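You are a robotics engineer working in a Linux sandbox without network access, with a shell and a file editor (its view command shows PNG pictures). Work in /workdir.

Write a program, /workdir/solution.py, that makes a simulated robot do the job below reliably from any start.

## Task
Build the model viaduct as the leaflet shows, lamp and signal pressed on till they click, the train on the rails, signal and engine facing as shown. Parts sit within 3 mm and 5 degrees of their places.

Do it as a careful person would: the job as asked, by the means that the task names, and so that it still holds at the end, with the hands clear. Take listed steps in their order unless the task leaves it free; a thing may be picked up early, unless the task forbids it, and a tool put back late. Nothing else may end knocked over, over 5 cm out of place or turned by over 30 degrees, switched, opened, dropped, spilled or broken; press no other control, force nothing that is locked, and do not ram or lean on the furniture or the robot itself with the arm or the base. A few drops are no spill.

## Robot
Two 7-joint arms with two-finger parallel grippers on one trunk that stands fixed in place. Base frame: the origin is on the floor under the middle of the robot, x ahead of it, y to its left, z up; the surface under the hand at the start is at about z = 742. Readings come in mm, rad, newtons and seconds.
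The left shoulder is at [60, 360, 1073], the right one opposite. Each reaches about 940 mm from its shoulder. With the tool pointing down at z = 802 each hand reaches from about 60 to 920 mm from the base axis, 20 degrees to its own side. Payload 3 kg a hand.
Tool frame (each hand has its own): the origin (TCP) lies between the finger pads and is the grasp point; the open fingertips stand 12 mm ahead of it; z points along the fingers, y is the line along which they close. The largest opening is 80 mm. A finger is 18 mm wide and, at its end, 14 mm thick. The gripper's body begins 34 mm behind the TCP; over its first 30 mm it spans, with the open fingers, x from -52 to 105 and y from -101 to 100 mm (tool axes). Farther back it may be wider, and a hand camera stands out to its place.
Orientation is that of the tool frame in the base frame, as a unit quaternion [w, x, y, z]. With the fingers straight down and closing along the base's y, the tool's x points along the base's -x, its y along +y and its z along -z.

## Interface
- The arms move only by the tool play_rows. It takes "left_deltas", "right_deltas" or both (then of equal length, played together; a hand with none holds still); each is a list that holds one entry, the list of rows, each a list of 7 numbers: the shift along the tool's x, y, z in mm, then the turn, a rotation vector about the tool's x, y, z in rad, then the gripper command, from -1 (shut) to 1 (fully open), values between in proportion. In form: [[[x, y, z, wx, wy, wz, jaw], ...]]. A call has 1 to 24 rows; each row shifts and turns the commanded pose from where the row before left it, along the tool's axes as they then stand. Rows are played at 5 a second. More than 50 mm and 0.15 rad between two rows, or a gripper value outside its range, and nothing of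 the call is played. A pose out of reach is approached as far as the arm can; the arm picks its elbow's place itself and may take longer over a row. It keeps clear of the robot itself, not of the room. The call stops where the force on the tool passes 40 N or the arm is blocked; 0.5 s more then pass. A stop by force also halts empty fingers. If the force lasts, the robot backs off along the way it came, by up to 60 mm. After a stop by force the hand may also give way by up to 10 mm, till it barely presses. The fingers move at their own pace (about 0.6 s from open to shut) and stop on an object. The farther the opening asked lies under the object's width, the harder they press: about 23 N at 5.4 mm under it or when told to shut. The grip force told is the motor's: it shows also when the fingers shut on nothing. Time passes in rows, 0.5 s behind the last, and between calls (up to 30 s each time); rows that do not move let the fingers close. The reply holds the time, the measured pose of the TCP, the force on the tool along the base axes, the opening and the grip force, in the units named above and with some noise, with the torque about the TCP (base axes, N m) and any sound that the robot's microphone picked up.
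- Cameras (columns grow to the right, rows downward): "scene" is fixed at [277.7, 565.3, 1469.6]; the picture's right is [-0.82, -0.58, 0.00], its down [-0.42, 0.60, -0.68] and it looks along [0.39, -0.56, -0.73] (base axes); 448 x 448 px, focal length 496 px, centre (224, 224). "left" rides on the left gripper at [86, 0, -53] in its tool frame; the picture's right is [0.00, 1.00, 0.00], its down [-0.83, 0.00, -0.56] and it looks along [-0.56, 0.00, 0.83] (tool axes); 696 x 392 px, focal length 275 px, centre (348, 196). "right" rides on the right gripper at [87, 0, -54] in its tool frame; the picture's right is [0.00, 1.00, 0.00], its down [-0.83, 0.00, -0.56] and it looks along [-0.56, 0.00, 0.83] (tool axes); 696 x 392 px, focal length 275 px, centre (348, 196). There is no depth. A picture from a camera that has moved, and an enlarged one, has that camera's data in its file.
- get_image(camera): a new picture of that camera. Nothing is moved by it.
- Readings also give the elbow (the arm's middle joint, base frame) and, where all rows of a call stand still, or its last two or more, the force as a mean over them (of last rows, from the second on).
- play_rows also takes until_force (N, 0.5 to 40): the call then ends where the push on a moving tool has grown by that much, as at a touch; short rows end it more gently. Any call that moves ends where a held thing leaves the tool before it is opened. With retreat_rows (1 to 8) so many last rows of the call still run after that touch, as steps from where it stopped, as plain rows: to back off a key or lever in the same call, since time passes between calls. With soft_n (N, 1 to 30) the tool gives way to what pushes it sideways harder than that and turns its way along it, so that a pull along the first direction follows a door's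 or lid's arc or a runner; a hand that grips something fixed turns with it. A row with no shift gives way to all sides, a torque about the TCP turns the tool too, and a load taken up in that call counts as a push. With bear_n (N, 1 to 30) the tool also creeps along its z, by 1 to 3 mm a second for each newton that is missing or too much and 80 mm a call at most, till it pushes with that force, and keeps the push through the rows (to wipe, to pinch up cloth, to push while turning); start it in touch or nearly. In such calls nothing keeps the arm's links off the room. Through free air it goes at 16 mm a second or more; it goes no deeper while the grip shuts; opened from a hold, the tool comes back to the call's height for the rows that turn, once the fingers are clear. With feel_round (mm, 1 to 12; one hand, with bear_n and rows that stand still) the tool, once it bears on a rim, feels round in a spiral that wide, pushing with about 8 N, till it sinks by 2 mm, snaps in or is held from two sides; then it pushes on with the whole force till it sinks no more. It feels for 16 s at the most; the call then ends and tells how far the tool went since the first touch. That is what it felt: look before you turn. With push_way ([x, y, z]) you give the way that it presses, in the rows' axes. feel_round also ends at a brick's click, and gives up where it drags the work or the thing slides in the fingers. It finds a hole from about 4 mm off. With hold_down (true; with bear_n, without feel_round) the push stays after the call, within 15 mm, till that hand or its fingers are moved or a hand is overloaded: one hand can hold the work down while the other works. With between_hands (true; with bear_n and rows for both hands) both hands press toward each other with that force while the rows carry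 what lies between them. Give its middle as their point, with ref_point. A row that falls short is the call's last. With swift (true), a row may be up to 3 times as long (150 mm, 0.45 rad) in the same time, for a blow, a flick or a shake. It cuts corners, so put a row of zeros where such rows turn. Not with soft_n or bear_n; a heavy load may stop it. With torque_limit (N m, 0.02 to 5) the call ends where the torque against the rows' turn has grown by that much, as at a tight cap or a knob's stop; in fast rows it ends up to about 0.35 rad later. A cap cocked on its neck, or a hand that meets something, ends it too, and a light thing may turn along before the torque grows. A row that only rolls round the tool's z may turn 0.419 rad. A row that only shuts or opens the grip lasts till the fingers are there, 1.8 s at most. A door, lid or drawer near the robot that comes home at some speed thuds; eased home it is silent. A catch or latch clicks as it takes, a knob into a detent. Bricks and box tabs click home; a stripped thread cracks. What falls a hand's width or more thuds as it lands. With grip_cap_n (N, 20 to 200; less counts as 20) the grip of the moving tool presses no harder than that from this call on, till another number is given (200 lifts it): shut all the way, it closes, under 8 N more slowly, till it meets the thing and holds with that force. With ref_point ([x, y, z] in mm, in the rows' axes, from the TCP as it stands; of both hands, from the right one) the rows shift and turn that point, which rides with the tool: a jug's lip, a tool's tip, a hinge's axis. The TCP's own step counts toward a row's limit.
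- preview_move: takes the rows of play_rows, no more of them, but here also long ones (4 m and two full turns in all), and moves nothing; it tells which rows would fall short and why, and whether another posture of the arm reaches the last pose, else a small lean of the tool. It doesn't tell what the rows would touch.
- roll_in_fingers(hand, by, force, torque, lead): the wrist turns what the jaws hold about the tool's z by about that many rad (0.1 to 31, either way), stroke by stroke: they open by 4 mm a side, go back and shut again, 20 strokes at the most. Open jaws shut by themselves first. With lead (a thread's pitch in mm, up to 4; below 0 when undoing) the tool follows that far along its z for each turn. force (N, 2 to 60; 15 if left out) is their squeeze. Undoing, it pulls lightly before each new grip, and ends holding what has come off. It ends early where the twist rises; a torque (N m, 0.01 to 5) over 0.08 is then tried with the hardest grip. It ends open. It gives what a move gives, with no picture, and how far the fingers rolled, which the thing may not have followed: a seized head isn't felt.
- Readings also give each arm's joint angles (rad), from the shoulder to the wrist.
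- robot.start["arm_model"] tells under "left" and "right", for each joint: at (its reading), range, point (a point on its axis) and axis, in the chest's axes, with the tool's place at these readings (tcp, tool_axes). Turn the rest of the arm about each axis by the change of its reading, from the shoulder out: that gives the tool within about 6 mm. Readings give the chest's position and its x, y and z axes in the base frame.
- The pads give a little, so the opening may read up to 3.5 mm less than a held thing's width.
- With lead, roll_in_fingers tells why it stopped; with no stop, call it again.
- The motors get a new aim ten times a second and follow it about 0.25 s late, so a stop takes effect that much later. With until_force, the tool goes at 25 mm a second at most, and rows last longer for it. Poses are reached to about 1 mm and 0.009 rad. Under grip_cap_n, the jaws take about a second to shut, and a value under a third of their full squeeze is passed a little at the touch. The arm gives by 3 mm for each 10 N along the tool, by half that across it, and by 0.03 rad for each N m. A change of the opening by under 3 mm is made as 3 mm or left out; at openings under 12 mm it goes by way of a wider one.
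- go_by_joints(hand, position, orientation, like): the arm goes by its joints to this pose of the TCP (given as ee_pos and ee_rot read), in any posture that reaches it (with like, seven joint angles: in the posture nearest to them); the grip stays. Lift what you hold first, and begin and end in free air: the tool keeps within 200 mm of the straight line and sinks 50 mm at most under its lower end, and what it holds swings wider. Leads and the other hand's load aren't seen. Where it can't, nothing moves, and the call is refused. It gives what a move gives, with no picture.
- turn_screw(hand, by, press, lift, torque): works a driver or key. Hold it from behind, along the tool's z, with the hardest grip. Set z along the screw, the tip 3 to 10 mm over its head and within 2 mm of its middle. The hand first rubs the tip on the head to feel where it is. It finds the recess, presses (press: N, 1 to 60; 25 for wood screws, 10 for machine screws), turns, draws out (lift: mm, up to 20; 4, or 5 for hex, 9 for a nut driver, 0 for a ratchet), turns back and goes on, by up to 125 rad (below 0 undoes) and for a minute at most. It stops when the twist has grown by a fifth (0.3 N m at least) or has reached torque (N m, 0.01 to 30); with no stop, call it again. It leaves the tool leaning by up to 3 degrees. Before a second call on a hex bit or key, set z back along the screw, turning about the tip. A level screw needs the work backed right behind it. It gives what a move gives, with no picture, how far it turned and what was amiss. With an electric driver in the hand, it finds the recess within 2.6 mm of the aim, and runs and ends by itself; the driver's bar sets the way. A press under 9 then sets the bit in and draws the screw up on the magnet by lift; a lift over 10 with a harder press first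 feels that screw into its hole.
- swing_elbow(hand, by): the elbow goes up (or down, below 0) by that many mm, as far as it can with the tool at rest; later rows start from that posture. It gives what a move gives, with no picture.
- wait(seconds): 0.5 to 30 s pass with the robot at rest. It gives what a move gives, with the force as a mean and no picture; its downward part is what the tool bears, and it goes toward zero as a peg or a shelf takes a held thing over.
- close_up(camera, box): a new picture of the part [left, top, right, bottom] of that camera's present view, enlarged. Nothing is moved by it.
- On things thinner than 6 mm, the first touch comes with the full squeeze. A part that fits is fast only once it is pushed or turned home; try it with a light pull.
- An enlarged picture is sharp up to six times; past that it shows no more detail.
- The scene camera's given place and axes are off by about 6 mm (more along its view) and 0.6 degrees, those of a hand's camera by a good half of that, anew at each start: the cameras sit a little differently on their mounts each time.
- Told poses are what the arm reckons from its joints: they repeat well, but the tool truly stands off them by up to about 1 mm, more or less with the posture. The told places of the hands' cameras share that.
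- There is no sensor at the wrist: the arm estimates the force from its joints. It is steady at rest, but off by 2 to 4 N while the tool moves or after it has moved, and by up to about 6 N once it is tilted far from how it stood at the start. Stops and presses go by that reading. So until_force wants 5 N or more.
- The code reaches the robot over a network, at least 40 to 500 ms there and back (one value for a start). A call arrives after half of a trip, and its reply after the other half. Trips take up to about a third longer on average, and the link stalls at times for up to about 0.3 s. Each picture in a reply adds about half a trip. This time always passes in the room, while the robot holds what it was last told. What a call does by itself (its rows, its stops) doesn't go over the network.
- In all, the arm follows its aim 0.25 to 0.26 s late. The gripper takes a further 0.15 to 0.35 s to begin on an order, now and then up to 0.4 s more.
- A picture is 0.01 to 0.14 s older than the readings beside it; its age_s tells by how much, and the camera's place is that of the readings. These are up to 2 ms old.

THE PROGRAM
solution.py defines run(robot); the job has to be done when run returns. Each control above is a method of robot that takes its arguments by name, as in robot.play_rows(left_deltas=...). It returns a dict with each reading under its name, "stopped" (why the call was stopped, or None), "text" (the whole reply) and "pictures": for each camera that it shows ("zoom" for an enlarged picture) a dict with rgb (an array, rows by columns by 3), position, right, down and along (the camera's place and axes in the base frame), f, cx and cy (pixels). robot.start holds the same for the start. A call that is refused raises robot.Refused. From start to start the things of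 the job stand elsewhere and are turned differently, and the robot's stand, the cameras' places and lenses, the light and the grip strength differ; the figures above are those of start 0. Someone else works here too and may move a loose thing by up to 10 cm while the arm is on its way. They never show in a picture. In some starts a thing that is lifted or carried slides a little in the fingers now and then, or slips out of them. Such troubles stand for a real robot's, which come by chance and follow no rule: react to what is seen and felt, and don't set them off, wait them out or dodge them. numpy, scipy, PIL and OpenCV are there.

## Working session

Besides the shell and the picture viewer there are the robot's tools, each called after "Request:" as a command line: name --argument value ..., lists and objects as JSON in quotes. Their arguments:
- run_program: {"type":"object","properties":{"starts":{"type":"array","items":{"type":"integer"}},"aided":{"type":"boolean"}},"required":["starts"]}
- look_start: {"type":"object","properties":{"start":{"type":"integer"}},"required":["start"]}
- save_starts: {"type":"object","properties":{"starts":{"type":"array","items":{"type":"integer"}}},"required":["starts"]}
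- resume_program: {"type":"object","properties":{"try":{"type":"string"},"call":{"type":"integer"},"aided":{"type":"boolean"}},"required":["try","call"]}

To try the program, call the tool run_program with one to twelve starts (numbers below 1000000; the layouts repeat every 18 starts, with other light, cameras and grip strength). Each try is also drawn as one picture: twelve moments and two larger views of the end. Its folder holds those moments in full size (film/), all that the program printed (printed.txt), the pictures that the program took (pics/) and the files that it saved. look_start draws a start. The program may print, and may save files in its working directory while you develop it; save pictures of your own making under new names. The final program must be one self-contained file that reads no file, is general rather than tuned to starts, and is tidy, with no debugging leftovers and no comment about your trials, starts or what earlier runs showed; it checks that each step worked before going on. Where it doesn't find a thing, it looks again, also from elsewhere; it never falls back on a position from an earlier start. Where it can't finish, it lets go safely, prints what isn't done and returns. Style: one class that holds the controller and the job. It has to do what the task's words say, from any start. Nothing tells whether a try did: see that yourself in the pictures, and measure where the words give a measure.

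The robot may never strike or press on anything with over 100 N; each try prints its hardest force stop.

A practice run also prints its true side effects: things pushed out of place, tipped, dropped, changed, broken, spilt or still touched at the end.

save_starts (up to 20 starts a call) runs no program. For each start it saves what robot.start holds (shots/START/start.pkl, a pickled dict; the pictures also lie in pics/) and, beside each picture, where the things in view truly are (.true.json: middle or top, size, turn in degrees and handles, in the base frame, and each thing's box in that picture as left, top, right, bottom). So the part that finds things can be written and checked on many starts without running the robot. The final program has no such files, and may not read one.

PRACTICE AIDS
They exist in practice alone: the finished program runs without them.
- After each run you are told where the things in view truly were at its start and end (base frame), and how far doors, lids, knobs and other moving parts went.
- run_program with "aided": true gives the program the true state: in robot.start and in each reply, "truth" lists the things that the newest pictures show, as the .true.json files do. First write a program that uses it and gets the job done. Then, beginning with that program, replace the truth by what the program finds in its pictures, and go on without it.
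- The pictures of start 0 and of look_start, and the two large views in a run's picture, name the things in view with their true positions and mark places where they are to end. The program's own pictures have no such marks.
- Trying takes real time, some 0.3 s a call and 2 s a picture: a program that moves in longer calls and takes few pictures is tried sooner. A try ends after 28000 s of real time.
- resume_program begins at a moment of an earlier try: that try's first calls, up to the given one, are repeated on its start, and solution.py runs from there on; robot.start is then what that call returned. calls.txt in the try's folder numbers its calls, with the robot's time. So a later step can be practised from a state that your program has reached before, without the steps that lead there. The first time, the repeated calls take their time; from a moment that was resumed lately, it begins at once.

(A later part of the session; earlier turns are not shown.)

```bash
cd /workdir && sed -n 1,330p src/60_job.py
```

```text
# ---------------------------------------------------------------- the controller and the job

HANDS = ('left', 'right')
SIDE = {'left': 1, 'right': -1}
BENCH = (300, -620, 1040, 620)
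REGRASP_COST = 9.0
PLAY = np.repeat([1.5, 0.01], 3)
FELL_SHORT = 'the arm fell short'


def other_hand(hand):
    return HANDS[1 - HANDS.index(hand)]


class ViaductBuilder:
    """Finds the kit's parts and builds them in. A step that goes amiss raises RuntimeError and is tried anew."""

    def __init__(self, robot):
        self.robot = robot
        self.reading = start = robot.start
        self.kit = make_kit()
        chest = pose(start['chest position'], np.array(start['chest axes']).T)
        self.arms = {hand: make_arm(start['arm_model'][hand], chest) for hand in HANDS}
        self.aim = {hand: self.tool(hand) for hand in HANDS}
        self.opening = dict.fromkeys(HANDS, 80.0)
        self.mount = {hand: inverse(self.tool(hand)) @ told_camera(start['pictures'][hand]) for hand in HANDS}
        self.mount_error = {hand: pose() for hand in HANDS}
        self.grey = dict.fromkeys(HANDS, MAT_COLOUR)
        self.parked = dict.fromkeys(HANDS, False)
        self.load = {}
        self.phantoms = []
        self.hints = []
        self.mishaps = Counter()
        self.random = np.random.default_rng(0)
        self.clicked = self.inspected = False
        self.mat = None
        self.fixtures = np.zeros((0, 3))
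        self.base = SimpleNamespace(kind=self.kit['base'], frame=None, slot=None)
        self.parts = [SimpleNamespace(kind=self.kit[name], frame=None, slot=None, last_seen=None, early_moves=0, pressed=False) for name, _, _ in STEPS]
        self.slots = [SimpleNamespace(number=number, kind=self.kit[name], place=pose(at, turn(Z, heading)), part=None)
                      for number, (name, at, heading) in enumerate(STEPS)]

    # ------------------------------------------------------------ what stands where

    def things(self, but=()):
        """The base and the parts that stand somewhere known, as (shape, pose) pairs."""
        return [(thing.kind, thing.frame) for thing in (self.base, *self.parts)
                if thing.frame is not None and not any(thing is other for other in but)]

    def cloud(self, but=()):
        return np.vstack([self.fixtures, *(apply(frame, kind.skin) for kind, frame in self.things(but))])

    def built(self):
        return [slot for slot in self.slots if slot.part]

    def loose(self, kind=None):
        return [part for part in self.parts if not part.slot and part.frame is not None and (kind is None or part.kind is kind)]

    def lost(self):
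        return [part for part in self.parts if part.frame is None and all(part is not load.part for load in self.load.values())]

    def on_model(self, point):
        return (np.abs(apply(inverse(self.base.frame), point)) < (*self.base.kind.high[:2], 160)).all()

    def lose(self, part):
        """Notes that a part is not where it was thought to be."""
        self.unseat(part)
        part.last_seen, part.frame = apply(part.frame, part.kind.centre), None

    def doubt(self, part):
        """As lose, for a part that may never have been where it was thought to be."""
        self.lose(part)
        self.phantoms.append((part.kind, part.last_seen))

    def enter(self, part, slot):
        slot.part, part.slot, part.frame = part, slot, self.base.frame @ slot.place

    def unseat(self, part):
        if part.slot:
            part.slot.part = part.slot = None

    def move_model(self, frame):
        self.base.frame = frame
        for slot in self.built():
            slot.part.frame = frame @ slot.place

    # ------------------------------------------------------------ moving

    def tool(self, hand):
        w, x, y, z = self.reading[hand + '_ee_rot']
        return pose(self.reading[hand + '_ee_pos'], Rotation.from_quat([x, y, z, w]).as_matrix())

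    def gap(self, hand):
        return self.reading[hand + '_finger_gap']

    def deltas(self, hand, way):
        """The robot's argument for the rows that lead from each pose of a way to the next."""
        jaw = self.opening[hand] / 40 - 1
        return {hand + '_deltas': [[[*twist_between(pose(), inverse(a) @ b).tolist(), jaw] for a, b in zip(way, way[1:])]]}

    def gets_through(self, hand, poses):
        """Whether the arm, from the posture that it has, can follow the poses."""
        way = [self.aim[hand], *poses[::-1 - len(poses) // 24][::-1]]
        with suppress(self.robot.Refused):
            return 'every row is in reach' in self.robot.preview_move(**self.deltas(hand, way))['text']
        return False

    def play(self, hand, poses, **options):
        """Moves the tool through the poses, a row each; gives the reason if it was stopped on the way."""
        self.parked[hand] = False
        for first in range(0, len(poses), 24):
            way = [self.aim[hand], *poses[first:first + 24]]
            self.reading = self.robot.play_rows(**self.deltas(hand, way), **options)
            stopped, tool = self.reading['stopped'], self.tool(hand)
            self.clicked |= 'snap' in self.reading['text']
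            self.aim[hand] = aim = nearest_on_way(way, tool) if stopped else way[-1]
            note_play(self, hand, way[1:], options) #D
            miss = twist_between(aim, tool)
            if not options and np.linalg.norm(self.reading[hand + '_force']) < 6:
                self.aim[hand] = twisted(aim, miss - miss.clip(-PLAY, PLAY) * np.repeat([0.6, 1], 3), aim[:3, 3])
            if not stopped and (np.abs(miss) > 5 * PLAY).any():
                stopped = FELL_SHORT
            self.check_load(hand)
            if stopped:
                return stopped
        return None

    def check_load(self, hand):
        load = self.load.get(hand)
        if load and (self.gap(hand) < max(1.0, load.width - 12) or 'left the tool' in (self.reading['stopped'] or '')):
            del self.load[hand]
            load.part.frame = self.tool(hand) @ load.offset
            self.lose(load.part)
            raise RuntimeError(f'the {load.part.kind.name} slipped out of the fingers')

    def move(self, hand, *targets):
        """Goes slowly and straight through a few poses near to things; any touch is a mishap."""
        stops = [self.aim[hand], *targets]
        stopped = self.play(hand, [tool for a, b in zip(stops, stops[1:]) for tool in line(a, b, 8)], until_force=10)
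        if stopped:
            raise RuntimeError('the hand met something')

    def rise(self, hand, height):
        self.play(hand, line(self.aim[hand], shifted(self.aim[hand], height * Z), 10))

    def back_off(self, hand):
        """Slides the open fingers off whatever is between them."""
        self.play(hand, line(self.aim[hand], shifted(self.aim[hand], 45 * way_off(self.aim[hand])), 10))

    def feel_toward(self, hand, target, force, step, slack=np.inf):
        """Goes straight toward a pose till the push grows by the force; tells whether it got within 'slack' mm of its height.

        The force reading wanders, so a stop short of that counts only if it happens again.
        """
        for _ in range(2):
            self.play(hand, line(self.aim[hand], target, step), until_force=force)
            if self.tool(hand)[2, 3] - target[2, 3] < slack:
                return True
        return False

    def set_jaws(self, hand, opening):
        """Opens or shuts the fingers; an order that they don't follow is given again with another width."""
        before = self.gap(hand)
        for change in (0, 4, 0, 8, 0):
            self.opening[hand] = opening + (change if opening < 70 else -change)
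            self.play(hand, [self.aim[hand]])
            if abs(self.gap(hand) - opening) < max(3.2, abs(before - opening) - 2):
                self.opening[hand] *= opening > 0
                return
        raise RuntimeError('the fingers do not follow')

    def way_to(self, hand, target, room=0.3):
        """Poses that lead to a target from above it, where the hand and its load have to keep 'room' mm from all else."""
        arm, start, load, other = self.arms[hand], self.aim[hand], self.load.get(hand), other_hand(hand)
        opening = round(max(self.gap(hand), self.opening[hand]))
        carried = [(HAND_BODY, pose()), (fingers(opening), pose())] + ([(load.part.kind, load.offset)] if load else [])
        cloud = np.vstack([self.cloud(), apply(self.aim[other], self.laden_skin(other))]) if other in self.load else self.cloud()
        if not keeps_clear(carried, [shifted(target, rise * Z) for rise in range(0, 100, 12)], cloud, room):
            return None
        far = np.linalg.norm(target[:2, 3] - start[:2, 3]) > 80
        if load and far:
            way = low_way(arm, start, target, self.laden_skin(hand), cloud, self.mat, 12 + 0.12 * load.part.kind.radius)
            if followable(arm, [start, *way]):
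                return way
        over = partial(way_over, arm, carried=carried, cloud=cloud, floor=110 * (far and not load), step=25 if load else 45)
        way = over(start, target)
        if way is None and solve_arm(arm, [target])[1][0] > 0:
            midway = pose((520, 200 * SIDE[hand], 960), turn(Y, 180))
            legs = [over(start, midway), over(midway, target)]
            way = None if None in legs else legs[0] + legs[1]
        return way

    def laden_skin(self, hand):
        load = self.load[hand]
        return np.vstack([hand_skin(load.opening), apply(load.offset, load.part.kind.skin)])

    def go(self, hand, target):
        """Goes to a pose over whatever is in the way, with the other hand out of the way."""
        self.park(other_hand(hand))
        self.travel(hand, target)

    def travel(self, hand, target):
        """Goes to a pose; where the arm's posture won't allow that, it is straightened first."""
        stopped, way = FELL_SHORT, self.way_to(hand, target)
        if way and (self.wound_up(hand) < 0.9 or hand in self.load and self.gets_through(hand, way)):
            stopped = self.play(hand, way)
        if stopped == FELL_SHORT:
            self.straighten(hand)
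            way = self.way_to(hand, target)
            stopped = self.play(hand, way) if way else 'there is no clear way for the hand'
        if stopped:
            raise RuntimeError(stopped)

    def wound_up(self, hand):
        """How far (rad) the shoulder is turned from the elbow-up posture that all planning reckons with."""
        angles, room, _ = solve_arm(self.arms[hand], [self.aim[hand]])
        return abs(angles[0, 0] - self.reading[hand + '_joint angles'][0]) if room[0] > 0.02 else np.pi

    def straighten(self, hand, target=None):
        """Takes the arm, high over the bench, by its joints into the elbow-up posture."""
        goals = [pose((x, y * SIDE[hand], 1040), turn(Y, 180)) for x, y in ((540, 250), (480, 80), (600, 380), (440, 300))]
        self.rise(hand, max(0, 1030 - self.aim[hand][2, 3]))
        for _ in range(3):
            for goal in goals if target is None else [target, *goals]:
                x, y, z, w = Rotation.from_matrix(goal[:3, :3]).as_quat().tolist()
                like = solve_arm(self.arms[hand], [goal])[0][0].tolist()
                with suppress(self.robot.Refused):
                    self.reading = self.robot.go_by_joints(hand=hand, position=goal[:3, 3].tolist(), orientation=[w, x, y, z], like=like)
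                    note('straighten', hand, self.reading['stopped']) #D
                    self.aim[hand] = self.tool(hand)
                    return self.check_load(hand)
            self.play(hand, line(self.aim[hand], part_way(self.aim[hand], goals[0], 0.5), 25))
        raise RuntimeError('the arm cannot be straightened')

    def park(self, hand):
        if not self.parked[hand]:
            target = pose((380, 480 * SIDE[hand], 1060), turn(Y, 180))
            self.travel(hand, target)
            if self.wound_up(hand) > 0.45:
                self.straighten(hand, target)
            self.parked[hand] = True

    # ------------------------------------------------------------ looking

    def look(self, hand, points=None, zoom=1.0):
        """A picture from a hand's camera: its middle enlarged by the zoom, or enlarged to just show the points."""
        full = self.robot.start['pictures'][hand]
        size = np.array(full['rgb'].shape[1::-1], float)
        middle = size / 2
        if points is not None:
            camera = self.tool(hand) @ self.mount[hand] @ self.mount_error[hand]
            pixels = project(SimpleNamespace(camera=camera, f=full['f'], centre=middle), points)[0].clip(0, size)
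            zoom = np.clip(min(size / (np.ptp(pixels, axis=0) + 50)), 1, 3.5)
            middle = ((pixels.min(0) + pixels.max(0)) / 2).clip(size / 2 / zoom, size - size / 2 / zoom)
        if zoom > 1.1:
            frame = np.r_[middle - size / 2 / zoom, middle + size / 2 / zoom].clip(0, np.r_[size, size])
            picture = self.robot.close_up(camera=hand, box=frame.tolist())['pictures']['zoom']
        else:
            picture = self.robot.get_image(camera=hand)['pictures'][hand]
        camera = told_camera(picture)
        held = self.load.get(hand)
        gap = held.width if held else self.gap(hand)
        view = make_view(picture, camera @ self.mount_error[hand], camera @ inverse(self.mount[hand]), gap, self.grey[hand])
        note_view(self, hand, view, picture, gap) #D
        return view

    def views_from(self, hand, spots, zoom, most=6):
        """Pictures from the first of the spots (point, heading, slant, distance) that the hand can get to, or nearly."""
        self.park(other_hand(hand))
        views = []
        for point, heading, slant, distance in spots:
            targets = (looking_at(point, heading + swing, slant, distance, self.mount[hand]) for swing in (0, 30, -30, 60, -60))
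            target = next((target for target in targets if self.way_to(hand, target, 15)), None)
            if target is not None:
                self.travel(hand, target)
                views.append(self.look(hand, zoom=zoom))
            if len(views) == most:
                break
        return views

    def find_bench(self):
        """Finds the mat and, roughly, the base."""
        for hand, x, y in (('left', 680, 0), ('right', 720, 0), ('left', 620, 120), ('right', 620, -120)):
            views = self.views_from(hand, [((x, y, TABLE_Z), 0, 18, 440)], 1)
            layer = cache(partial(plan_layer, views, BENCH))
            found = search(views, layer, BENCH, self.base.kind, self.base.kind.rests[:1], [], count=2)
            sureness, _, frame = max(found, key=lambda item: item[0], default=(0, None, None))
            note('bench', sureness, frame) #D
            if sureness > 0.2:
                self.base.frame = frame
                self.mat = find_mat(layer, BENCH)
                self.fixtures = find_leaflets(layer, BENCH, self.mat)
                return
        raise RuntimeError('the base is nowhere to be seen')

    def sweep(self, hand, swing=0):
        """Pictures from above of the hand's half of the mat, in a near and a far row."""
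        near, right, far, left = self.mat
        ys = (right + left) / 2 + SIDE[hand] * np.array([0.04, 0.25, 0.46]) * (left - right)
        spots = [((near + 55, y, TABLE_Z), swing, 14, 400) for y in ys]
        spots += [((far - 70, y, TABLE_Z), swing + 180, 5, 420) for y in ys[::-1]]
        return self.views_from(hand, spots, 1.7)

    def calibrate_camera(self, hand):
        """Learns from looks at the base how the hand's camera sits on its mount; gives the slanted and the upright ones."""
        for swing in (0, 20, -20):
            spots = [(self.base.frame[:3, 3], SIDE[hand] * heading + swing, slant, distance)
                     for heading, slant, distance in ((0, 34, 330), (-70, 34, 300), (-20, 15, 280), (50, 45, 290))]
            slanted, above = self.views_from(hand, spots, 1.6), self.sweep(hand, swing)
            error, frame, misfit = calibrate(slanted + above, self.base.kind, self.base.frame, (14, 7, 3))
            note('calibrate', hand, len(slanted), len(above), error[:3, 3], misfit, frame) #D
            if misfit < 1.6:
                self.mount_error[hand] = error
                self.grey[hand] = np.median([view.grey for view in above or slanted], axis=0)
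                for view in slanted + above:
                    view.camera = view.camera @ error
                self.base.frame = right_way_round(slanted, self.base.kind, frame)
                return slanted, above
            self.find_bench()
        raise RuntimeError('the base cannot be measured')

    def survey(self):
        self.find_bench()
        slanted, above = (left + right for left, right in zip(*map(self.calibrate_camera, HANDS)))
        self.find_all(above, above + slanted)
        self.follow_hints(0)
        if self.lost():
            self.search_in(self.sweep('left', 25) + self.sweep('right', 25), BENCH)
        note_world(self) #D
```

```bash
cd /workdir && sed -n 330,700p src/60_job.py
```

```text
    def find_all(self, above, views):
        layer = cache(partial(plan_layer, above, BENCH))
        self.mat = find_mat(layer, BENCH)
        leaflets = find_leaflets(layer, BENCH, self.mat)
        area = self.mat + (-110, -50, 50, 50)
        layer = cache(partial(plan_layer, above, area))
        self.find_lost(views, layer, area, usual=True)
        self.find_lost(views, layer, area)
        self.fixtures = np.vstack([leaflets, find_strangers(above, self.things(), self.mat)])

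    def find_lost(self, views, layer, area, usual=False, level=TABLE_Z):
        """Searches the pictures for parts never seen, lying in their usual way, or for all lost parts, lying in any.

        Matches that are too poor to rely on are kept as hints.
        """
        for large in (True, False):
            lost = [part for part in self.lost() if (part.kind.name in ('deck', 'arch', 'track')) == large
                    and (part.last_seen is None or not usual)]
            found = []
            for name in sorted({part.kind.name for part in lost}):
                kind = self.kit[name]
                rests = [rest for rest in kind.rests if not usual or (rest[2, 2] > 0.9) != (name in POSTS)]
                found += search(views, layer, area, kind, rests, self.things(), level, 2 + sum(part.kind is kind for part in lost))
            found = [(sureness - 0.07 * self.times_fooled(kind, frame), kind, frame) for sureness, kind, frame in found]
            for sureness, kind, frame in sorted(found, key=lambda item: -item[0]):
                part = next((part for part in lost if part.kind is kind and part.frame is None), None)
                if part and not overlaps(kind, frame, self.things()):
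                    if sureness > (SURE + 0.1 * (kind.radius > 70) if usual else VERY_SURE + 0.15):
                        part.frame = settle_lengthwise(best_views(views, frame[:3, 3], 4), kind, frame, self.things())[0]
                        note('found', kind.name, sureness, part.frame) #D
                    else:
                        self.hints.append((sureness, kind, frame))

    def times_fooled(self, kind, frame):
        """How often a part of this kind was expected at this place and wasn't there."""
        middle = apply(frame, kind.centre)
        return sum(other is kind and np.linalg.norm(middle - spot) < 0.6 * kind.radius for other, spot in self.phantoms)

    def seated(self, views, part, slot, goal):
        """How surely (0 to 1) the pictures show a part in a slot, going by the slot's pose as thought or as they show it."""
        frame, sureness = settle(views, part.kind, goal, self.things([part]), 3, loose=3)
        note_fit('built', views[0], part.kind, frame, sureness, goal) #D
        return sureness * (sureness > 0.2 and (sits_at(part.kind, frame, goal) or sits_at(part.kind, frame, self.measure_model(views, slot))))

    def review(self, views):
        """Checks the model and all parts against the pictures, as far as they show them."""
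        near = best_views(views, self.base.frame[:3, 3], 4)
        if colour_match(near, self.base.kind, self.base.frame, self.things([self.base]))[1] > 0.25:
            self.measure_model(near, self.slots[0])
        for part in self.parts:
            if part.frame is not None and not (part.slot and self.bears_others(part.slot)):
                near = best_views(views, apply(part.frame, part.kind.centre))
                if colour_match(near, part.kind, part.frame, self.things([part]))[1] > 0.55:
                    self.review_part(near, part)

    def review_part(self, views, part):
        enough = SURE + 0.05 if part.kind.name in TRAIN else SURE - 0.08
        for slot in self.slots:
            if slot.kind is part.kind and (slot.part is None or slot.part is part):
                goal = nearest_twin(part.kind, self.base.frame @ slot.place, part.frame)
                if farthest_apart(part.kind, part.frame, goal) < 9 and self.seated(views, part, slot, goal) > enough:
                    part.frame = self.base.frame @ slot.place
                    return
        self.unseat(part)
        part.frame, sureness = settle(views, part.kind, part.frame, self.things([part]))
        note('review', part.kind.name, sureness, part.frame) #D
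        if sureness < SURE - 0.08 + 0.25 * (height_over_table(part.kind, part.frame) > 5):
            self.lose(part)

    def bears_others(self, slot):
        """Whether other built parts keep the slot's part from being lifted out."""
        above = [apply(other.place, other.kind.skin) for other in self.built() if other.place[2, 3] > slot.place[2, 3]]
        return any(gap_between(slot.kind, shifted(slot.place, 3 * Z), cloud, 0) < -1 for cloud in above)

    def look_around(self, spot, swing):
        """Reviews the surroundings of a spot and searches them for lost parts."""
        point = np.r_[spot[:2], TABLE_Z]
        spots = [(point, heading + swing, slant, 360) for heading, slant in ((0, 22), (90, 12), (180, 10), (0, 45))]
        views = self.views_from('left' if point[1] > 0 else 'right', spots, 1.5, 3)
        self.search_in(views, area_about(point, 190), swing)

    def search_in(self, views, area, swing=0):
        """Reviews what the pictures show, and searches them for lost parts: on the table and on the model."""
        self.review(views)
        layer = cache(partial(plan_layer, views, area))
        self.find_lost(views, layer, area, usual=True)
        for height in [0, self.base.kind.high[2]] + [slot.place[2, 3] + slot.kind.high[2] for slot in self.built() if slot.number in (5, 9)]:
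            self.find_lost(views, layer, area, level=TABLE_Z + height)
        self.follow_hints(swing)

    def follow_hints(self, swing):
        """Takes a closer look at the one or two places where each lost part is most likely to be."""
        hints, self.hints = sorted(self.hints, key=lambda hint: -hint[0]), []
        for part in self.lost():
            tried = []
            for sureness, kind, frame in hints:
                spot = apply(frame, kind.centre)
                wanted = kind is part.kind and part.frame is None and sureness > (0.08, 0.12, 1)[len(tried)]
                fresh = all(np.linalg.norm(spot[:2] - other[:2]) > 20 + kind.radius / 2 for other in tried)
                if wanted and fresh and not overlaps(kind, frame, self.things()):
                    tried.append(spot)
                    self.look_closely(part, spot, swing, frame)

    def look_closely(self, part, spot, swing, hint=None):
        """Looks for a lost part at a spot from close by: in its slot, or lying or leaning on whatever is there."""
        kind = part.kind
        angles = ((0, 25), (70, 20), (-70, 20), (180, 8), (-30, 48), (30, 55))
        spots = [(spot, heading + swing, slant, 170 + kind.radius) for heading, slant in angles]
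        views = self.views_from('left' if spot[1] > 0 else 'right', spots, 1.4, 4)
        fits = [(0.0, None)]
        for slot in self.slots if views else ():
            goal = self.base.frame @ slot.place
            if slot.kind is kind and not slot.part and np.linalg.norm(apply(goal, kind.centre) - spot) < 25:
                fits.append((1.15 * self.seated(views, part, slot, goal), goal))
        if views and max(sureness for sureness, _ in fits) < VERY_SURE + 0.1:
            fits.append(search_closely(views, kind, spot, self.things(), hint))
        sureness, part.frame = max(fits, key=lambda fit: fit[0])
        note('closely', kind.name, spot, len(views), [round(float(fit[0]), 2) for fit in fits], part.frame) #D
        if sureness < SURE - 0.12:
            self.phantoms.append((kind, spot))
            part.frame = None

    def look_for_lost(self, swing):
        """Looks for each lost part where it was last seen, and if need be all over the bench."""
        for part in self.lost():
            if part.frame is None and part.last_seen is not None and self.on_model(part.last_seen):
                self.look_closely(part, part.last_seen, swing)
            if part.frame is None and part.last_seen is not None:
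                self.look_around(part.last_seen, swing)
        if self.lost():
            self.search_in(self.sweep('left', swing) + self.sweep('right', swing), BENCH, swing)
        if self.lost():
            raise RuntimeError(f'the {self.lost()[0].kind.name} is nowhere to be seen')

    def measure_loose(self, hand, part):
        """Takes a close look at a part that lies about; tells by how many mm it was elsewhere than thought."""
        kind, others = part.kind, self.things([part])
        view = self.look(hand, apply(part.frame, kind.corners))
        frame, sureness = settle_lengthwise([view], kind, part.frame, others, loose=3)
        note_fit('loose', view, kind, frame, sureness, part.frame) #D
        if sureness < VERY_SURE + 0.2:
            frame, sureness = better_match(view, kind, frame, sureness, others)
            note('better', sureness, frame) #D
        frame = right_way_up([view], kind, frame, others)
        if sureness < SURE - 0.05 * min(2, self.times_fooled(kind, part.frame)):
            self.doubt(part)
            raise RuntimeError(f'the {kind.name} is not where it was')
        moved = farthest_apart(kind, frame, part.frame)
        part.frame = frame
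        return moved

    def measure_load(self, hand, view):
        """Updates how the held part sits in the fingers, unless the picture hardly shows it."""
        load = self.load[hand]
        kind, thought = load.part.kind, view.tool @ load.offset
        if colour_match([view], kind, thought, self.things())[1] < 0.1:
            return

        def worth(fit):
            frame, sureness = fit
            climb = (frame @ inverse(load.offset))[2, 3] - view.tool[2, 3]
            return sureness - min(0.28, 0.03 * farthest_apart(kind, frame, thought)) - 0.12 * max(0, climb - 1)

        fits = [fit_in_hand(view, kind, view.tool @ pose(side * Y) @ load.offset, self.things(), reach)
                for side in (0, -1, 1) for reach in (0, 2.5, 7)]
        if max(map(worth, fits)) < SURE - 0.05:
            guesses = (view.tool @ pose(slide * Z, turn(Y, swing)) @ load.offset for slide in (0, 9) for swing in range(-75, 76, 15))
            fits += [fit_in_hand(view, kind, guess, self.things(), 7) for guess in guesses]
        frame, sureness = max(fits, key=worth)
        note_fit('load', view, kind, frame, sureness, thought) #D
        if sureness < 0.4 * SURE:
            raise RuntimeError(f'the {kind.name} has shifted in the fingers')
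        load.offset = inverse(view.tool) @ frame

    def measure_model(self, views, slot):
        """Updates the model's pose; gives the slot's pose as told by the parts next to it."""
        members = [(self.base.kind, pose())] + [(other.kind, other.place) for other in self.built() if other is not slot]
        others = self.things([self.base, *(other.part for other in self.built())])
        whole = assembly(members)
        for reaches in ((4,), (12, 4), (30, 10, 4)):
            frame = self.base.frame
            for reach in reaches:
                frame = slide_to_edges(views, whole, frame, others, level_moves(whole, reach), reach)
            frame, support, _ = snap_to_edges(views, whole, frame, others, stiffness_of((3, 3, 1.5), (0.3, 0.3, 2)), spreads=(1.2, 0.6))
            if support > 0.45 + 0.05 * (len(reaches) - 1):
                break
        else:
            note_fit('model', views[-1], whole, frame, support, self.base.frame) #D
            raise RuntimeError('the model is not where it was')
        self.move_model(frame)
        near = [place[2, 3] + form.high[2] > slot.place[2, 3] - 25 for form, place in members]
        others += [(form, frame @ place) for (form, place), close in zip(members, near) if not close]
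        supports = assembly([member for member, close in zip(members, near) if close])
        site, support, _ = snap_to_edges(views, supports, frame, others, stiffness_of((0.7, 0.7, 0.5), (0.3, 0.3, 0.5)), spreads=(0.6, 0.3, 0.2))
        note_fit('site', views[-1], supports, site, support, frame) #D
        return site @ slot.place

    # ------------------------------------------------------------ planning

    def cloud_at_turn(self, slot, part):
        """What will stand about the part when the slot's turn has come."""
        earlier = [other for other in self.slots[:slot.number] if not other.part]
        used = [other for other in self.parts if not other.slot and other.kind is not slot.kind
                and any(other.kind is step.kind for step in earlier)]
        return np.vstack([self.cloud([part, *used]), *(apply(self.base.frame @ step.place, step.kind.skin) for step in earlier)])

    def free_spots(self, kind, cloud, aside=False):
        """Level spots, on the mat or before it, with much room about them, the best first: in the middle, or aside."""
        near, right, far, left = self.mat
        spots = [np.array([x, y, TABLE_Z - 2 * (x < near)]) for x in np.arange(near - 115, far - 40, 25) for y in range(-330, 331, 30)
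                 if (abs(x - near) > kind.radius or kind.radius > 70) and right + 40 < y < left - 70 - kind.radius and 375 < x < 720]
        cloud = cloud[::5]

        def worth(spot):
            room = (np.linalg.norm(cloud[:, :2] - spot[:2], axis=1) - 0.9 * (cloud[:, 2] - TABLE_Z).clip(0, 80)).min()
            return min(room, 50 + kind.radius) - (0.3 if aside else 0.12) * np.hypot(spot[0] - 500, abs(spot[1]) - 250 * aside)

        chosen = []
        for spot in sorted(spots, key=worth, reverse=True):
            if all(np.linalg.norm(spot - other) > (50 if kind.name in POSTS else 90) for other in chosen):
                chosen.append(spot)
        return chosen[:14 if kind.name in POSTS else 6]

    def costs_at(self, kind, frame, grasps, cloud, seating=False):
        return grasp_costs(list(self.arms.values()), kind, frame, grasps, cloud, seating)

    def take_costs(self, part, grasps, cloud):
        return self.costs_at(part.kind, part.frame, [SimpleNamespace(frame=grasp.taking, opening=grasp.opening) for grasp in grasps], cloud)

    def options(self, part, slot, grasps):
        """What each hand and grasp costs for taking the part, and for seating it either way round in the slot."""
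        kind, later = part.kind, self.cloud_at_turn(slot, part)
        twins = kind.symmetry if kind.name != 'lamp' else [pose()]
        unfit = [seating_cost(kind, grasp) for grasp in grasps]
        seat = [1.5 * self.costs_at(kind, self.base.frame @ slot.place @ twin, grasps, later, True) + unfit for twin in twins]
        return SimpleNamespace(part=part, slot=slot, grasps=grasps, twins=twins, seat=np.array(seat), later=later,
                               take=self.take_costs(part, grasps, self.cloud([part])))

    def makeshift_grasps(self, part, slot):
        options = self.options(part, slot, part.kind.pinches())
        return best_for_each_move(part.kind, options.grasps, np.vstack([options.take, *options.seat]))

    def plan(self, options, spot=None, early=False):
        """The best next move of a part toward its slot, by way of the spot if need be; an early move ends at the spot."""
        part, twins, leave = options.part, options.twins, options.seat.copy()
        unrest = 2 * max(0, self.mishaps[options.slot.number] - 1)
        own = [grasp.cost for grasp in options.grasps] + unrest * self.random.random(len(options.grasps))
        ends = [self.base.frame @ options.slot.place @ twin for twin in twins]
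        if spot is not None:
            cloud = np.vstack([self.cloud([part]), options.later]) if early else self.cloud([part])
            stages = stages_at(spot, part.kind, part.frame, cloud)
            between = np.reshape([self.costs_at(part.kind, stage, options.grasps, cloud) for stage in stages], (-1, *options.take.shape))
            for _ in range(4):
                onward = (between + own + leave.min(0)).min((1, 2), keepdims=True)
                leave = np.concatenate([options.seat, between + REGRASP_COST + (onward.clip(0, 99) if early else onward)])
            ends += stages
        leave[:early * len(twins)] = np.inf
        total = leave + options.take + own
        end, hand, grasp = np.unravel_index(total.argmin(), total.shape)
        return SimpleNamespace(cost=total.min(), part=part, slot=options.slot, early=early, hand=HANDS[hand], meeting=None,
                               grasp=options.grasps[grasp], end=ends[end], twin=twins[end] if end < len(twins) else None)

    def best_plan(self, parts, slot, early=False):
        """The cheapest next move of any of the parts toward the slot, with usual grasps if they will do; or None."""
        cheapest = partial(min, key=lambda plan: plan.cost)
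        post = slot.kind.name in POSTS
        best, enough = SimpleNamespace(cost=np.inf), REGRASP_COST * (3.5 if post else 2.2)
        for makeshift in (False, True)[:1 if post else 2]:
            choices = [self.options(part, slot, grasps_of(part.kind, part.frame) + (self.makeshift_grasps(part, slot) if makeshift else []))
                       for part in parts]
            choices = [options for options in choices if np.isfinite(options.take.min())]
            best = cheapest([best, *(self.plan(options, early=early) for options in choices)])
            for options in choices if best.cost > REGRASP_COST + 5 else ():
                for spot in self.free_spots(slot.kind, np.vstack([self.cloud([options.part]), options.later]), early and not post):
                    if not early or post or np.linalg.norm(spot[:2] - options.part.frame[:2, 3]) > 60:
                        best = cheapest(best, self.plan(options, spot, early))
                    if best.cost < enough:
                        return best
            if best.cost < enough:
                break
        return best if np.isfinite(best.cost) else cheapest(filter(None, map(self.plan_hand_over, parts, repeat(slot))), default=None)

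    def plan_hand_over(self, part, slot):
        """A move in which a part that can't be turned upright on the table is passed from one hand to the other."""
        kind, cloud = part.kind, self.cloud([part])
        if part.frame[2, 2] > 0.8 or kind.radius < 70:
            return None
        grasps = kind.pinches()
        own = np.array([grasp.cost for grasp in grasps])
        take = self.costs_at(kind, part.frame, grasps, cloud) + own
        takers = varied(grasps, posture_costs(kind, pose(TABLE_Z * Z), grasps) + own)
        pairs = [(cost + more - 4 * first.frame[:3, 2] @ second.frame[:3, 2], giver, first, second)
                 for giver in (0, 1) for cost, first in varied(grasps, take[giver]) for more, second in takers
                 if np.linalg.norm(first.frame[:3, 3] - second.frame[:3, 3]) > 60 and first.frame[:3, 2] @ second.frame[:3, 2] > -0.993]
        pairs = (pair for pair in sorted(pairs, key=lambda pair: pair[0]) if hands_apart(*pair[2:], 20))
        stages = [stage for spot in self.free_spots(kind, cloud) for stage in stages_at(spot, kind, part.frame, cloud) if stage[2, 2] > 0.9]
        for cost, giver, first, second in islice(pairs, 100):
            meeting = meeting_pose(self.arms.values(), kind, (first, second)[::1 - 2 * giver], cloud)
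            leave = [self.costs_at(kind, stage, [second], cloud)[1 - giver, 0] for stage in stages] if meeting is not None else []
            if np.isfinite(min(leave, default=np.inf)):
                return SimpleNamespace(cost=cost, part=part, slot=slot, early=False, hand=HANDS[giver], grasp=first,
                                       meeting=meeting, second=second, end=stages[np.argmin(leave)], twin=None)
        return None

    def cheapest_take(self, part, cloud):
        grasps = grasps_of(part.kind, part.frame)
        return (self.take_costs(part, grasps, cloud) + [grasp.cost for grasp in grasps]).min()

    def last_slot_for(self, part):
        return [slot for slot in self.slots if slot.kind is part.kind and not slot.part][-1]

    def move_aside(self, part):
        return self.best_plan([part], self.last_slot_for(part), early=True) if part.early_moves < 3 else None

    def dig_out(self, part):
        """A move that lifts out one of the built parts between which a loose one lies out of reach; or None."""
        if np.isfinite(self.take_costs(part, part.kind.pinches(), self.cloud([part])).min()):
            return None
        free = [slot.part for slot in self.built() if slot.kind.name not in POSTS and not self.bears_others(slot)]
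        for group in (*combinations(free, 1), *combinations(free, 2)):
            if np.isfinite(self.cheapest_take(part, self.cloud([part, *group]))):
                slot = group[0].slot
                self.unseat(group[0])
                plan = self.move_aside(group[0])
                if plan:
                    return plan
                self.enter(group[0], slot)
        return None

    def rescue(self, part, slot):
        """A move for a part that has fallen on the model or that the growing model would shut in; else None."""
        if part.pressed:
            return None
        if self.on_model(apply(part.frame, part.kind.centre)):
            return (self.best_plan([part], slot) if part.kind is slot.kind else self.move_aside(part)) or self.dig_out(part)
        if part.kind is not slot.kind and np.linalg.norm(part.frame[:2, 3] - self.base.frame[:2, 3]) < 330:
            later = self.cheapest_take(part, self.cloud_at_turn(self.last_slot_for(part), part))
            if later > 6 and self.cheapest_take(part, self.cloud([part])) < later - 2:
                return self.move_aside(part)
        return None

    def next_move(self, slot):
        """First any part that is or would be caught in the model, else the slot's own part, else one that hems that in."""
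        for part in self.loose():
            if plan := self.rescue(part, slot):
                return plan
        for part in self.loose():
            if gap_between(slot.kind, self.base.frame @ slot.place, apply(part.frame, part.kind.skin), 3) < 3:
                if plan := self.best_plan([part], slot) if part.kind is slot.kind else self.move_aside(part):
                    return plan
                self.doubt(part)
                raise RuntimeError(f'the {part.kind.name} is in the way')
        parts = self.loose(slot.kind)
        if plan := self.best_plan(parts, slot):
            return plan
        neighbours = [(np.linalg.norm(other.frame[:2, 3] - spot) - other.kind.radius, other) for part in parts
                      for spot in (part.frame[:2, 3], (480, 0)) for other in self.loose() if other is not part]
        for distance, other in sorted(neighbours, key=lambda item: item[0]):
            if distance < 130 and (plan := self.move_aside(other)):
                return plan
        for part in parts:
            self.doubt(part)
        raise RuntimeError(f'there is no way to take the {slot.kind.name} to its place')

    # ------------------------------------------------------------ handling

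    def take(self, plan):
        """Goes over the part, looks again, and grips it; gives the plan as it then stands."""
        part = plan.part
        for _ in range(4):
```

```bash
cd /workdir && sed -n 697,982p src/60_job.py
```

```text
    def take(self, plan):
        """Goes over the part, looks again, and grips it; gives the plan as it then stands."""
        part = plan.part
        for _ in range(4):
            note_plan(plan) #D
            hand, grasp = plan.hand, plan.grasp
            if abs(self.opening[hand] - grasp.opening) > 1:
                self.set_jaws(hand, grasp.opening)
            self.go(hand, shifted(part.frame @ grasp.taking, 50 * way_off(part.frame @ grasp.taking)))
            if self.measure_loose(hand, part) < 5:
                break
            plan = self.best_plan([part], plan.slot, plan.early)
            if plan is None:
                raise RuntimeError(f'the {part.kind.name} cannot be taken where it now lies')
        else:
            raise RuntimeError(f'the {part.kind.name} does not keep still')
        target = part.frame @ grasp.taking
        self.move(hand, shifted(target, 35 * way_off(target)))
        if not self.feel_toward(hand, target, 7, 5, slack=2):
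            raise RuntimeError(f'the fingers met something on their way to the {part.kind.name}')
        self.load[hand] = self.grip(hand, part, grasp, target)
        part.frame = None
        return plan

    def grip(self, hand, part, grasp, target):
        """Shuts the fingers at a grasp's pose; gives the load that they then hold."""
        self.set_jaws(hand, 0)
        if abs(self.gap(hand) + 1 - grasp.width) > 3.5:
            self.phantoms.append((part.kind, apply(target @ inverse(grasp.taking), part.kind.centre)))
            raise RuntimeError(f'the fingers missed the {part.kind.name}')
        off_centre = twist_between(pose(), inverse(self.tool(hand)) @ target) * (1, 0, 1, 0, 1, 0)
        return SimpleNamespace(part=part, width=grasp.width, opening=grasp.opening,
                               offset=twisted(inverse(grasp.frame), off_centre, np.zeros(3)))

    def look_at_load(self, hand, around=()):
        """Measures the held part; gives the picture, in which that part now counts as blocking the view."""
        load = self.load[hand]
        view = self.look(hand, np.vstack([apply(self.tool(hand) @ load.offset, load.part.kind.corners), *around]))
        self.measure_load(hand, view)
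        view.blockers.append((load.part.kind, view.tool @ load.offset))
        return view

    def release(self, hand):
        self.set_jaws(hand, self.load[hand].opening)
        load = self.load.pop(hand)
        load.part.frame = self.tool(hand) @ load.offset
        self.back_off(hand)

    def set_down(self, hand, frame):
        """Leaves the held part on the table."""
        load = self.load[hand]
        self.go(hand, shifted(frame @ inverse(load.offset), 25 * Z))
        self.look_at_load(hand)
        target = frame @ inverse(load.offset)
        if angle_between(target, self.aim[hand]) > 12:
            raise RuntimeError(f'the {load.part.kind.name} has swung round in the fingers')
        self.move(hand, shifted(target, 9 * Z))
        self.feel_toward(hand, shifted(target, -7 * Z), 5, 1.5, slack=10)
        wide = min(80, load.opening + 24)
        if crowding(target, wide, self.cloud()) < 2 and height_over_table(fingers(wide), target) > 2:
            load.opening = wide
        self.release(hand)
        load.part.frame = shifted(load.part.frame, (frame[2, 3] - load.part.frame[2, 3]) * Z)

    def hand_over(self, plan):
        """Passes the held part to the other hand."""
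        giver, taker = plan.hand, other_hand(plan.hand)
        load = self.load[giver]
        self.go(giver, plan.meeting @ inverse(load.offset))
        self.look_at_load(giver)
        target = self.tool(giver) @ load.offset @ plan.second.frame
        self.set_jaws(taker, plan.second.opening)
        self.travel(taker, target @ pose(-60 * Z))
        self.move(taker, target)
        taken = self.grip(taker, load.part, plan.second, target)
        self.set_jaws(giver, load.opening)
        self.load = {taker: taken}
        self.play(giver, line(self.aim[giver], self.aim[giver] @ pose(-60 * Z), 10))

    def line_up(self, hand, slot, twin, views, height):
        """Brings the held part to a height just over its slot; gives the poses of the part and the tool that seat it."""
        load = self.load[hand]
        goal = self.base.frame @ slot.place @ twin
        for leeway in (2.5, 2.5, 3.2, 4):
            target = shifted(goal @ inverse(load.offset), height * Z)
            if angle_between(target, self.aim[hand]) > 6:
                self.rise(hand, 20)
                self.go(hand, shifted(target, 12 * Z))
            self.move(hand, shifted(target, max(0, self.aim[hand][2, 3] - target[2, 3] - 8) * Z), target)
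            view = self.look_at_load(hand, [apply(goal, slot.kind.corners) + spread for spread in 25 * np.r_[[X, Y, -X, -Y, -Z]]])
            held = view.tool @ load.offset
            goal = self.measure_model([*views, view], slot) @ twin
            if slot.kind.name == 'lamp':
                goal = upright_like(goal, held)
            miss = apply(shifted(goal, height * Z), slot.kind.corners) - apply(held, slot.kind.corners)
            note('miss', np.abs(miss).max(0)) #D
            if np.linalg.norm(miss * (1, 1, 0.5), axis=1).max() < leeway:
                return goal, goal @ inverse(held) @ self.aim[hand]
        raise RuntimeError(f'the {slot.kind.name} will not line up')

    def land(self, hand, target, height, force=7, step=1.5, slack=3):
        """Lowers the held part from a height at which it is clear of the model; gives how high it comes to rest."""
        if self.aim[hand][2, 3] < target[2, 3] + height - 5:
            self.rise(hand, target[2, 3] + height - self.aim[hand][2, 3])
        self.move(hand, shifted(target, (height - 1.5) * Z))
        self.feel_toward(hand, shifted(target, -2.5 * Z), force, step, slack)
        note('landed', self.tool(hand)[2, 3] - target[2, 3]) #D
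        return self.tool(hand)[2, 3] - target[2, 3]

    def seat(self, hand, slot, target, height):
        """Lowers the held part into its slot; tells whether it went in.

        One that lands high is on top of its stud or on its pocket's rim, a long one maybe with just one end:
        it is tried a little to the sides.
        """
        if slot.kind.name in POSTS:
            self.clicked = False
            sides = [0 * X, *(turn(Z, heading) @ X for heading in (0, 180, 60, 240, 120, 300))]
            landings = (self.land(hand, shifted(target, 1.3 * side), height, 6, 1.2, 8) for side in sides)
            return any(landing < 5.5 for landing in landings) and self.press_on(hand)
        first = self.land(hand, target, height)
        if first < (0.5 if slot.kind.radius > 70 else 2):
            return True
        for side in (X, -X) if first < 2 else (X, -X, Y, -Y):
            if self.land(hand, shifted(target, 2.2 * self.base.frame[:3, :3] @ side), height) < min(2, first - 0.6):
                return True
        return first < 2 and self.land(hand, target, height) < 2

    def outlooks(self, hand, slot, over):
        """Poses near the one over a slot from which the held part doesn't hide it; a parapet's end needs a step back."""
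        sides = [side * 55 * over[:3, 1] for side in (1, -1)]
        sides.sort(key=lambda side: np.linalg.norm((over[:3, 3] + side)[:2] - (60, 360 * SIDE[hand])))
        steps = (50, 30, 0) if slot.kind.name == 'parapet' else (0,)
        return [shifted(over, side + step * unit(over[:3, 0] * (1, 1, 0))) for step in steps for side in sides]

    def build_in(self, hand, slot, twin):
        """Carries the held part to its slot, seats it and lets go."""
        load, cloud = self.load[hand], self.cloud()
        goal = self.base.frame @ slot.place @ twin
        height = next((rise for rise in range(11, 60, 2) if gap_between(slot.kind, shifted(goal, rise * Z), cloud, 4) >= 4), 60)
        over = shifted(goal @ inverse(load.offset), (height + 18) * Z)
        self.go(hand, next((tool for tool in self.outlooks(hand, slot, over) if self.way_to(hand, tool, 10)), over))
        views = [self.look_at_load(hand, [apply(goal, 1.5 * slot.kind.corners) - 40 * Z])]
        self.go(hand, shifted(self.measure_model(views, slot) @ twin @ inverse(load.offset), (height + 12) * Z))
        for _ in range(3):
            goal, target = self.line_up(hand, slot, twin, views, height)
            if self.seat(hand, slot, target, height):
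                load.part.pressed = slot.kind.name in POSTS
                self.release(hand)
                return self.check_built_in(hand, slot, load.part, goal)
            self.rise(hand, height)
        raise RuntimeError(f'the {slot.kind.name} does not go in')

    def press_on(self, hand):
        """Presses a post that has found its stud harder and harder; tells whether it clicked home.

        The studs stand outside the deck's supports, so the push is kept leaning toward the model's middle.
        """
        inward = -self.base.frame[:3, 1]
        touch, start, lean = self.tool(hand)[:3, 3], self.aim[hand], np.zeros(3)
        for depth in range(4, 30, 3):
            if self.clicked or np.linalg.norm(self.reading[hand + '_force']) > 33:
                break
            lean += 0.7 * (touch + 0.4 * inward - self.tool(hand)[:3, 3]) * (1, 1, 0) + 0.4 * inward
            lean *= min(1, 0.4 * depth / np.linalg.norm(lean))
            self.feel_toward(hand, shifted(start, lean - depth * Z), 25, 1.2)
            note('press', depth, lean, (self.tool(hand)[:3, 3] - touch) @ self.base.frame[:3, :3]) #D
        self.play(hand, line(self.aim[hand], at_height(start, self.tool(hand)[2, 3] - 0.5), 4))
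        note('pressed', self.clicked, self.tool(hand)[2, 3] - touch[2]) #D
        return self.clicked

    def check_built_in(self, hand, slot, part, goal):
        view = self.look(hand, apply(goal, 1.6 * slot.kind.corners - 0.6 * slot.kind.centre))
        if self.seated([view], part, slot, goal) < VERY_SURE:
            self.lose(part)
            raise RuntimeError(f'the {slot.kind.name} does not sit right')
        self.enter(part, slot)

    # ------------------------------------------------------------ the job

    def advance(self, slot):
        """Moves a part into the slot, or a stage nearer to it."""
        goal = self.base.frame @ slot.place
        for part in self.loose(slot.kind):
            if sits_at(part.kind, part.frame, goal) and part.pressed == (part.kind.name in POSTS):
                return self.enter(part, slot)
            if part.pressed and np.linalg.norm(part.frame[:3, 3] - goal[:3, 3]) < 6:
                raise RuntimeError(f'the {part.kind.name} has clicked on askew')
        self.inspected = False
        plan = self.take(self.next_move(slot))
        plan.part.early_moves += plan.early
        self.rise(plan.hand, 25)
        if plan.meeting is not None:
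            self.hand_over(plan)
            self.set_down(other_hand(plan.hand), plan.end)
        elif plan.twin is None:
            self.set_down(plan.hand, plan.end)
        else:
            self.build_in(plan.hand, slot, plan.twin)

    def inspect(self):
        """Looks the model over from both ends."""
        for end in (-70, 70):
            point = apply(self.base.frame, (end, 0, 125))
            hand = 'left' if point[1] > self.base.frame[1, 3] else 'right'
            self.review(self.views_from(hand, [(point, heading, 25, 210) for heading in (-35, 35)], 1.9))
        self.inspected = True

    def put_away(self, hand):
        """Gets rid of the held part on a free spot: lying as it can rest if possible, else just as it hangs."""
        load = self.load[hand]
        kind, cloud, jaws = load.part.kind, self.cloud(), fingers(load.opening)
        grasp, spots = SimpleNamespace(frame=inverse(load.offset), opening=load.opening), self.free_spots(kind, cloud)
        stages = [stage for spot in spots for stage in stages_at(spot, kind, self.tool(hand) @ load.offset, cloud)]
        costs = [grasp_costs([self.arms[hand]], kind, stage, [grasp], cloud)[0, 0] for stage in stages]
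        targets = [stages[i] @ grasp.frame for i in np.argsort(costs)[:12] if np.isfinite(costs[i])]
        for spot, heading in product(spots, (0, 45, -45, 90, -90)):
            tool = pose(spot, turn(Z, heading) @ turn(Y, 180))
            targets.append(shifted(tool, -min(height_over_table(kind, tool @ load.offset), height_over_table(jaws, tool)) * Z))
        target = next((target for target in targets if self.way_to(hand, shifted(target, 12 * Z))), targets[0])
        self.go(hand, shifted(target, 45 * Z))
        spare = min(height_over_table(form, target) for form in (HAND_BODY, jaws))
        self.feel_toward(hand, shifted(target, -min(spare, 20) * Z), 6, 3)
        self.release(hand)
        self.lose(load.part)

    def withdraw(self):
        """Frees the hands from whatever they touch or hold."""
        for hand in HANDS:
            if hand not in self.load and self.opening[hand] == 0:
                self.set_jaws(hand, min(80, self.gap(hand) + 9))
            if hand in self.load:
                self.rise(hand, 25)
                self.put_away(hand)
            elif self.aim[hand][2, 3] < TABLE_Z + 200:
                self.back_off(hand)

    def recover(self, spot, swing):
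        """Clears up after a mishap at a spot, and looks how things stand now."""
        self.withdraw()
        if all(part.last_seen is None for part in self.lost()):
            self.look_around(spot, swing)

    def build(self):
        """Works on the first empty slot till there is none; after a mishap it clears up and looks again first."""
        spot = None
        for _ in range(90):
            number = next((slot.number for slot in self.slots if not slot.part), len(self.slots))
            swing = 25 * self.mishaps[number] - 25
            try:
                note_state(self) if spot is None else 0 #D
                if spot is not None:
                    self.recover(spot, swing)
                    spot = None
                elif number in (len(self.slots) - len(TRAIN), len(self.slots)) and not self.inspected:
                    self.inspect()
                elif number == len(self.slots):
                    return
                elif any(part.kind is self.slots[number].kind or part.last_seen is not None for part in self.lost()):
                    self.look_for_lost(swing)
                else:
                    self.advance(self.slots[number])
            except (RuntimeError, self.robot.Refused) as mishap:
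                note('MISHAP', mishap) #D
                self.mishaps[number] += 1
                spot = min((self.tool(hand)[:3, 3] for hand in HANDS), key=lambda position: position[2])
                if self.mishaps[number] > 7:
                    raise
        raise RuntimeError('the work gets no further')

    def run(self):
        try:
            self.survey()
            self.build()
        except (RuntimeError, self.robot.Refused) as mishap:
            missing = ', '.join(slot.kind.name for slot in self.slots if not slot.part)
            print(f'Gave up: {mishap}. Not built in: {missing or "nothing, but the last check is not done"}.')
        for step in (self.withdraw, self.withdraw, *(partial(self.park, hand) for hand in HANDS)):
            try:
                step()
            except (RuntimeError, self.robot.Refused) as mishap:
                print(f'Could not clear the hands away: {mishap}.')


def run(robot):
    ViaductBuilder(robot).run()
```

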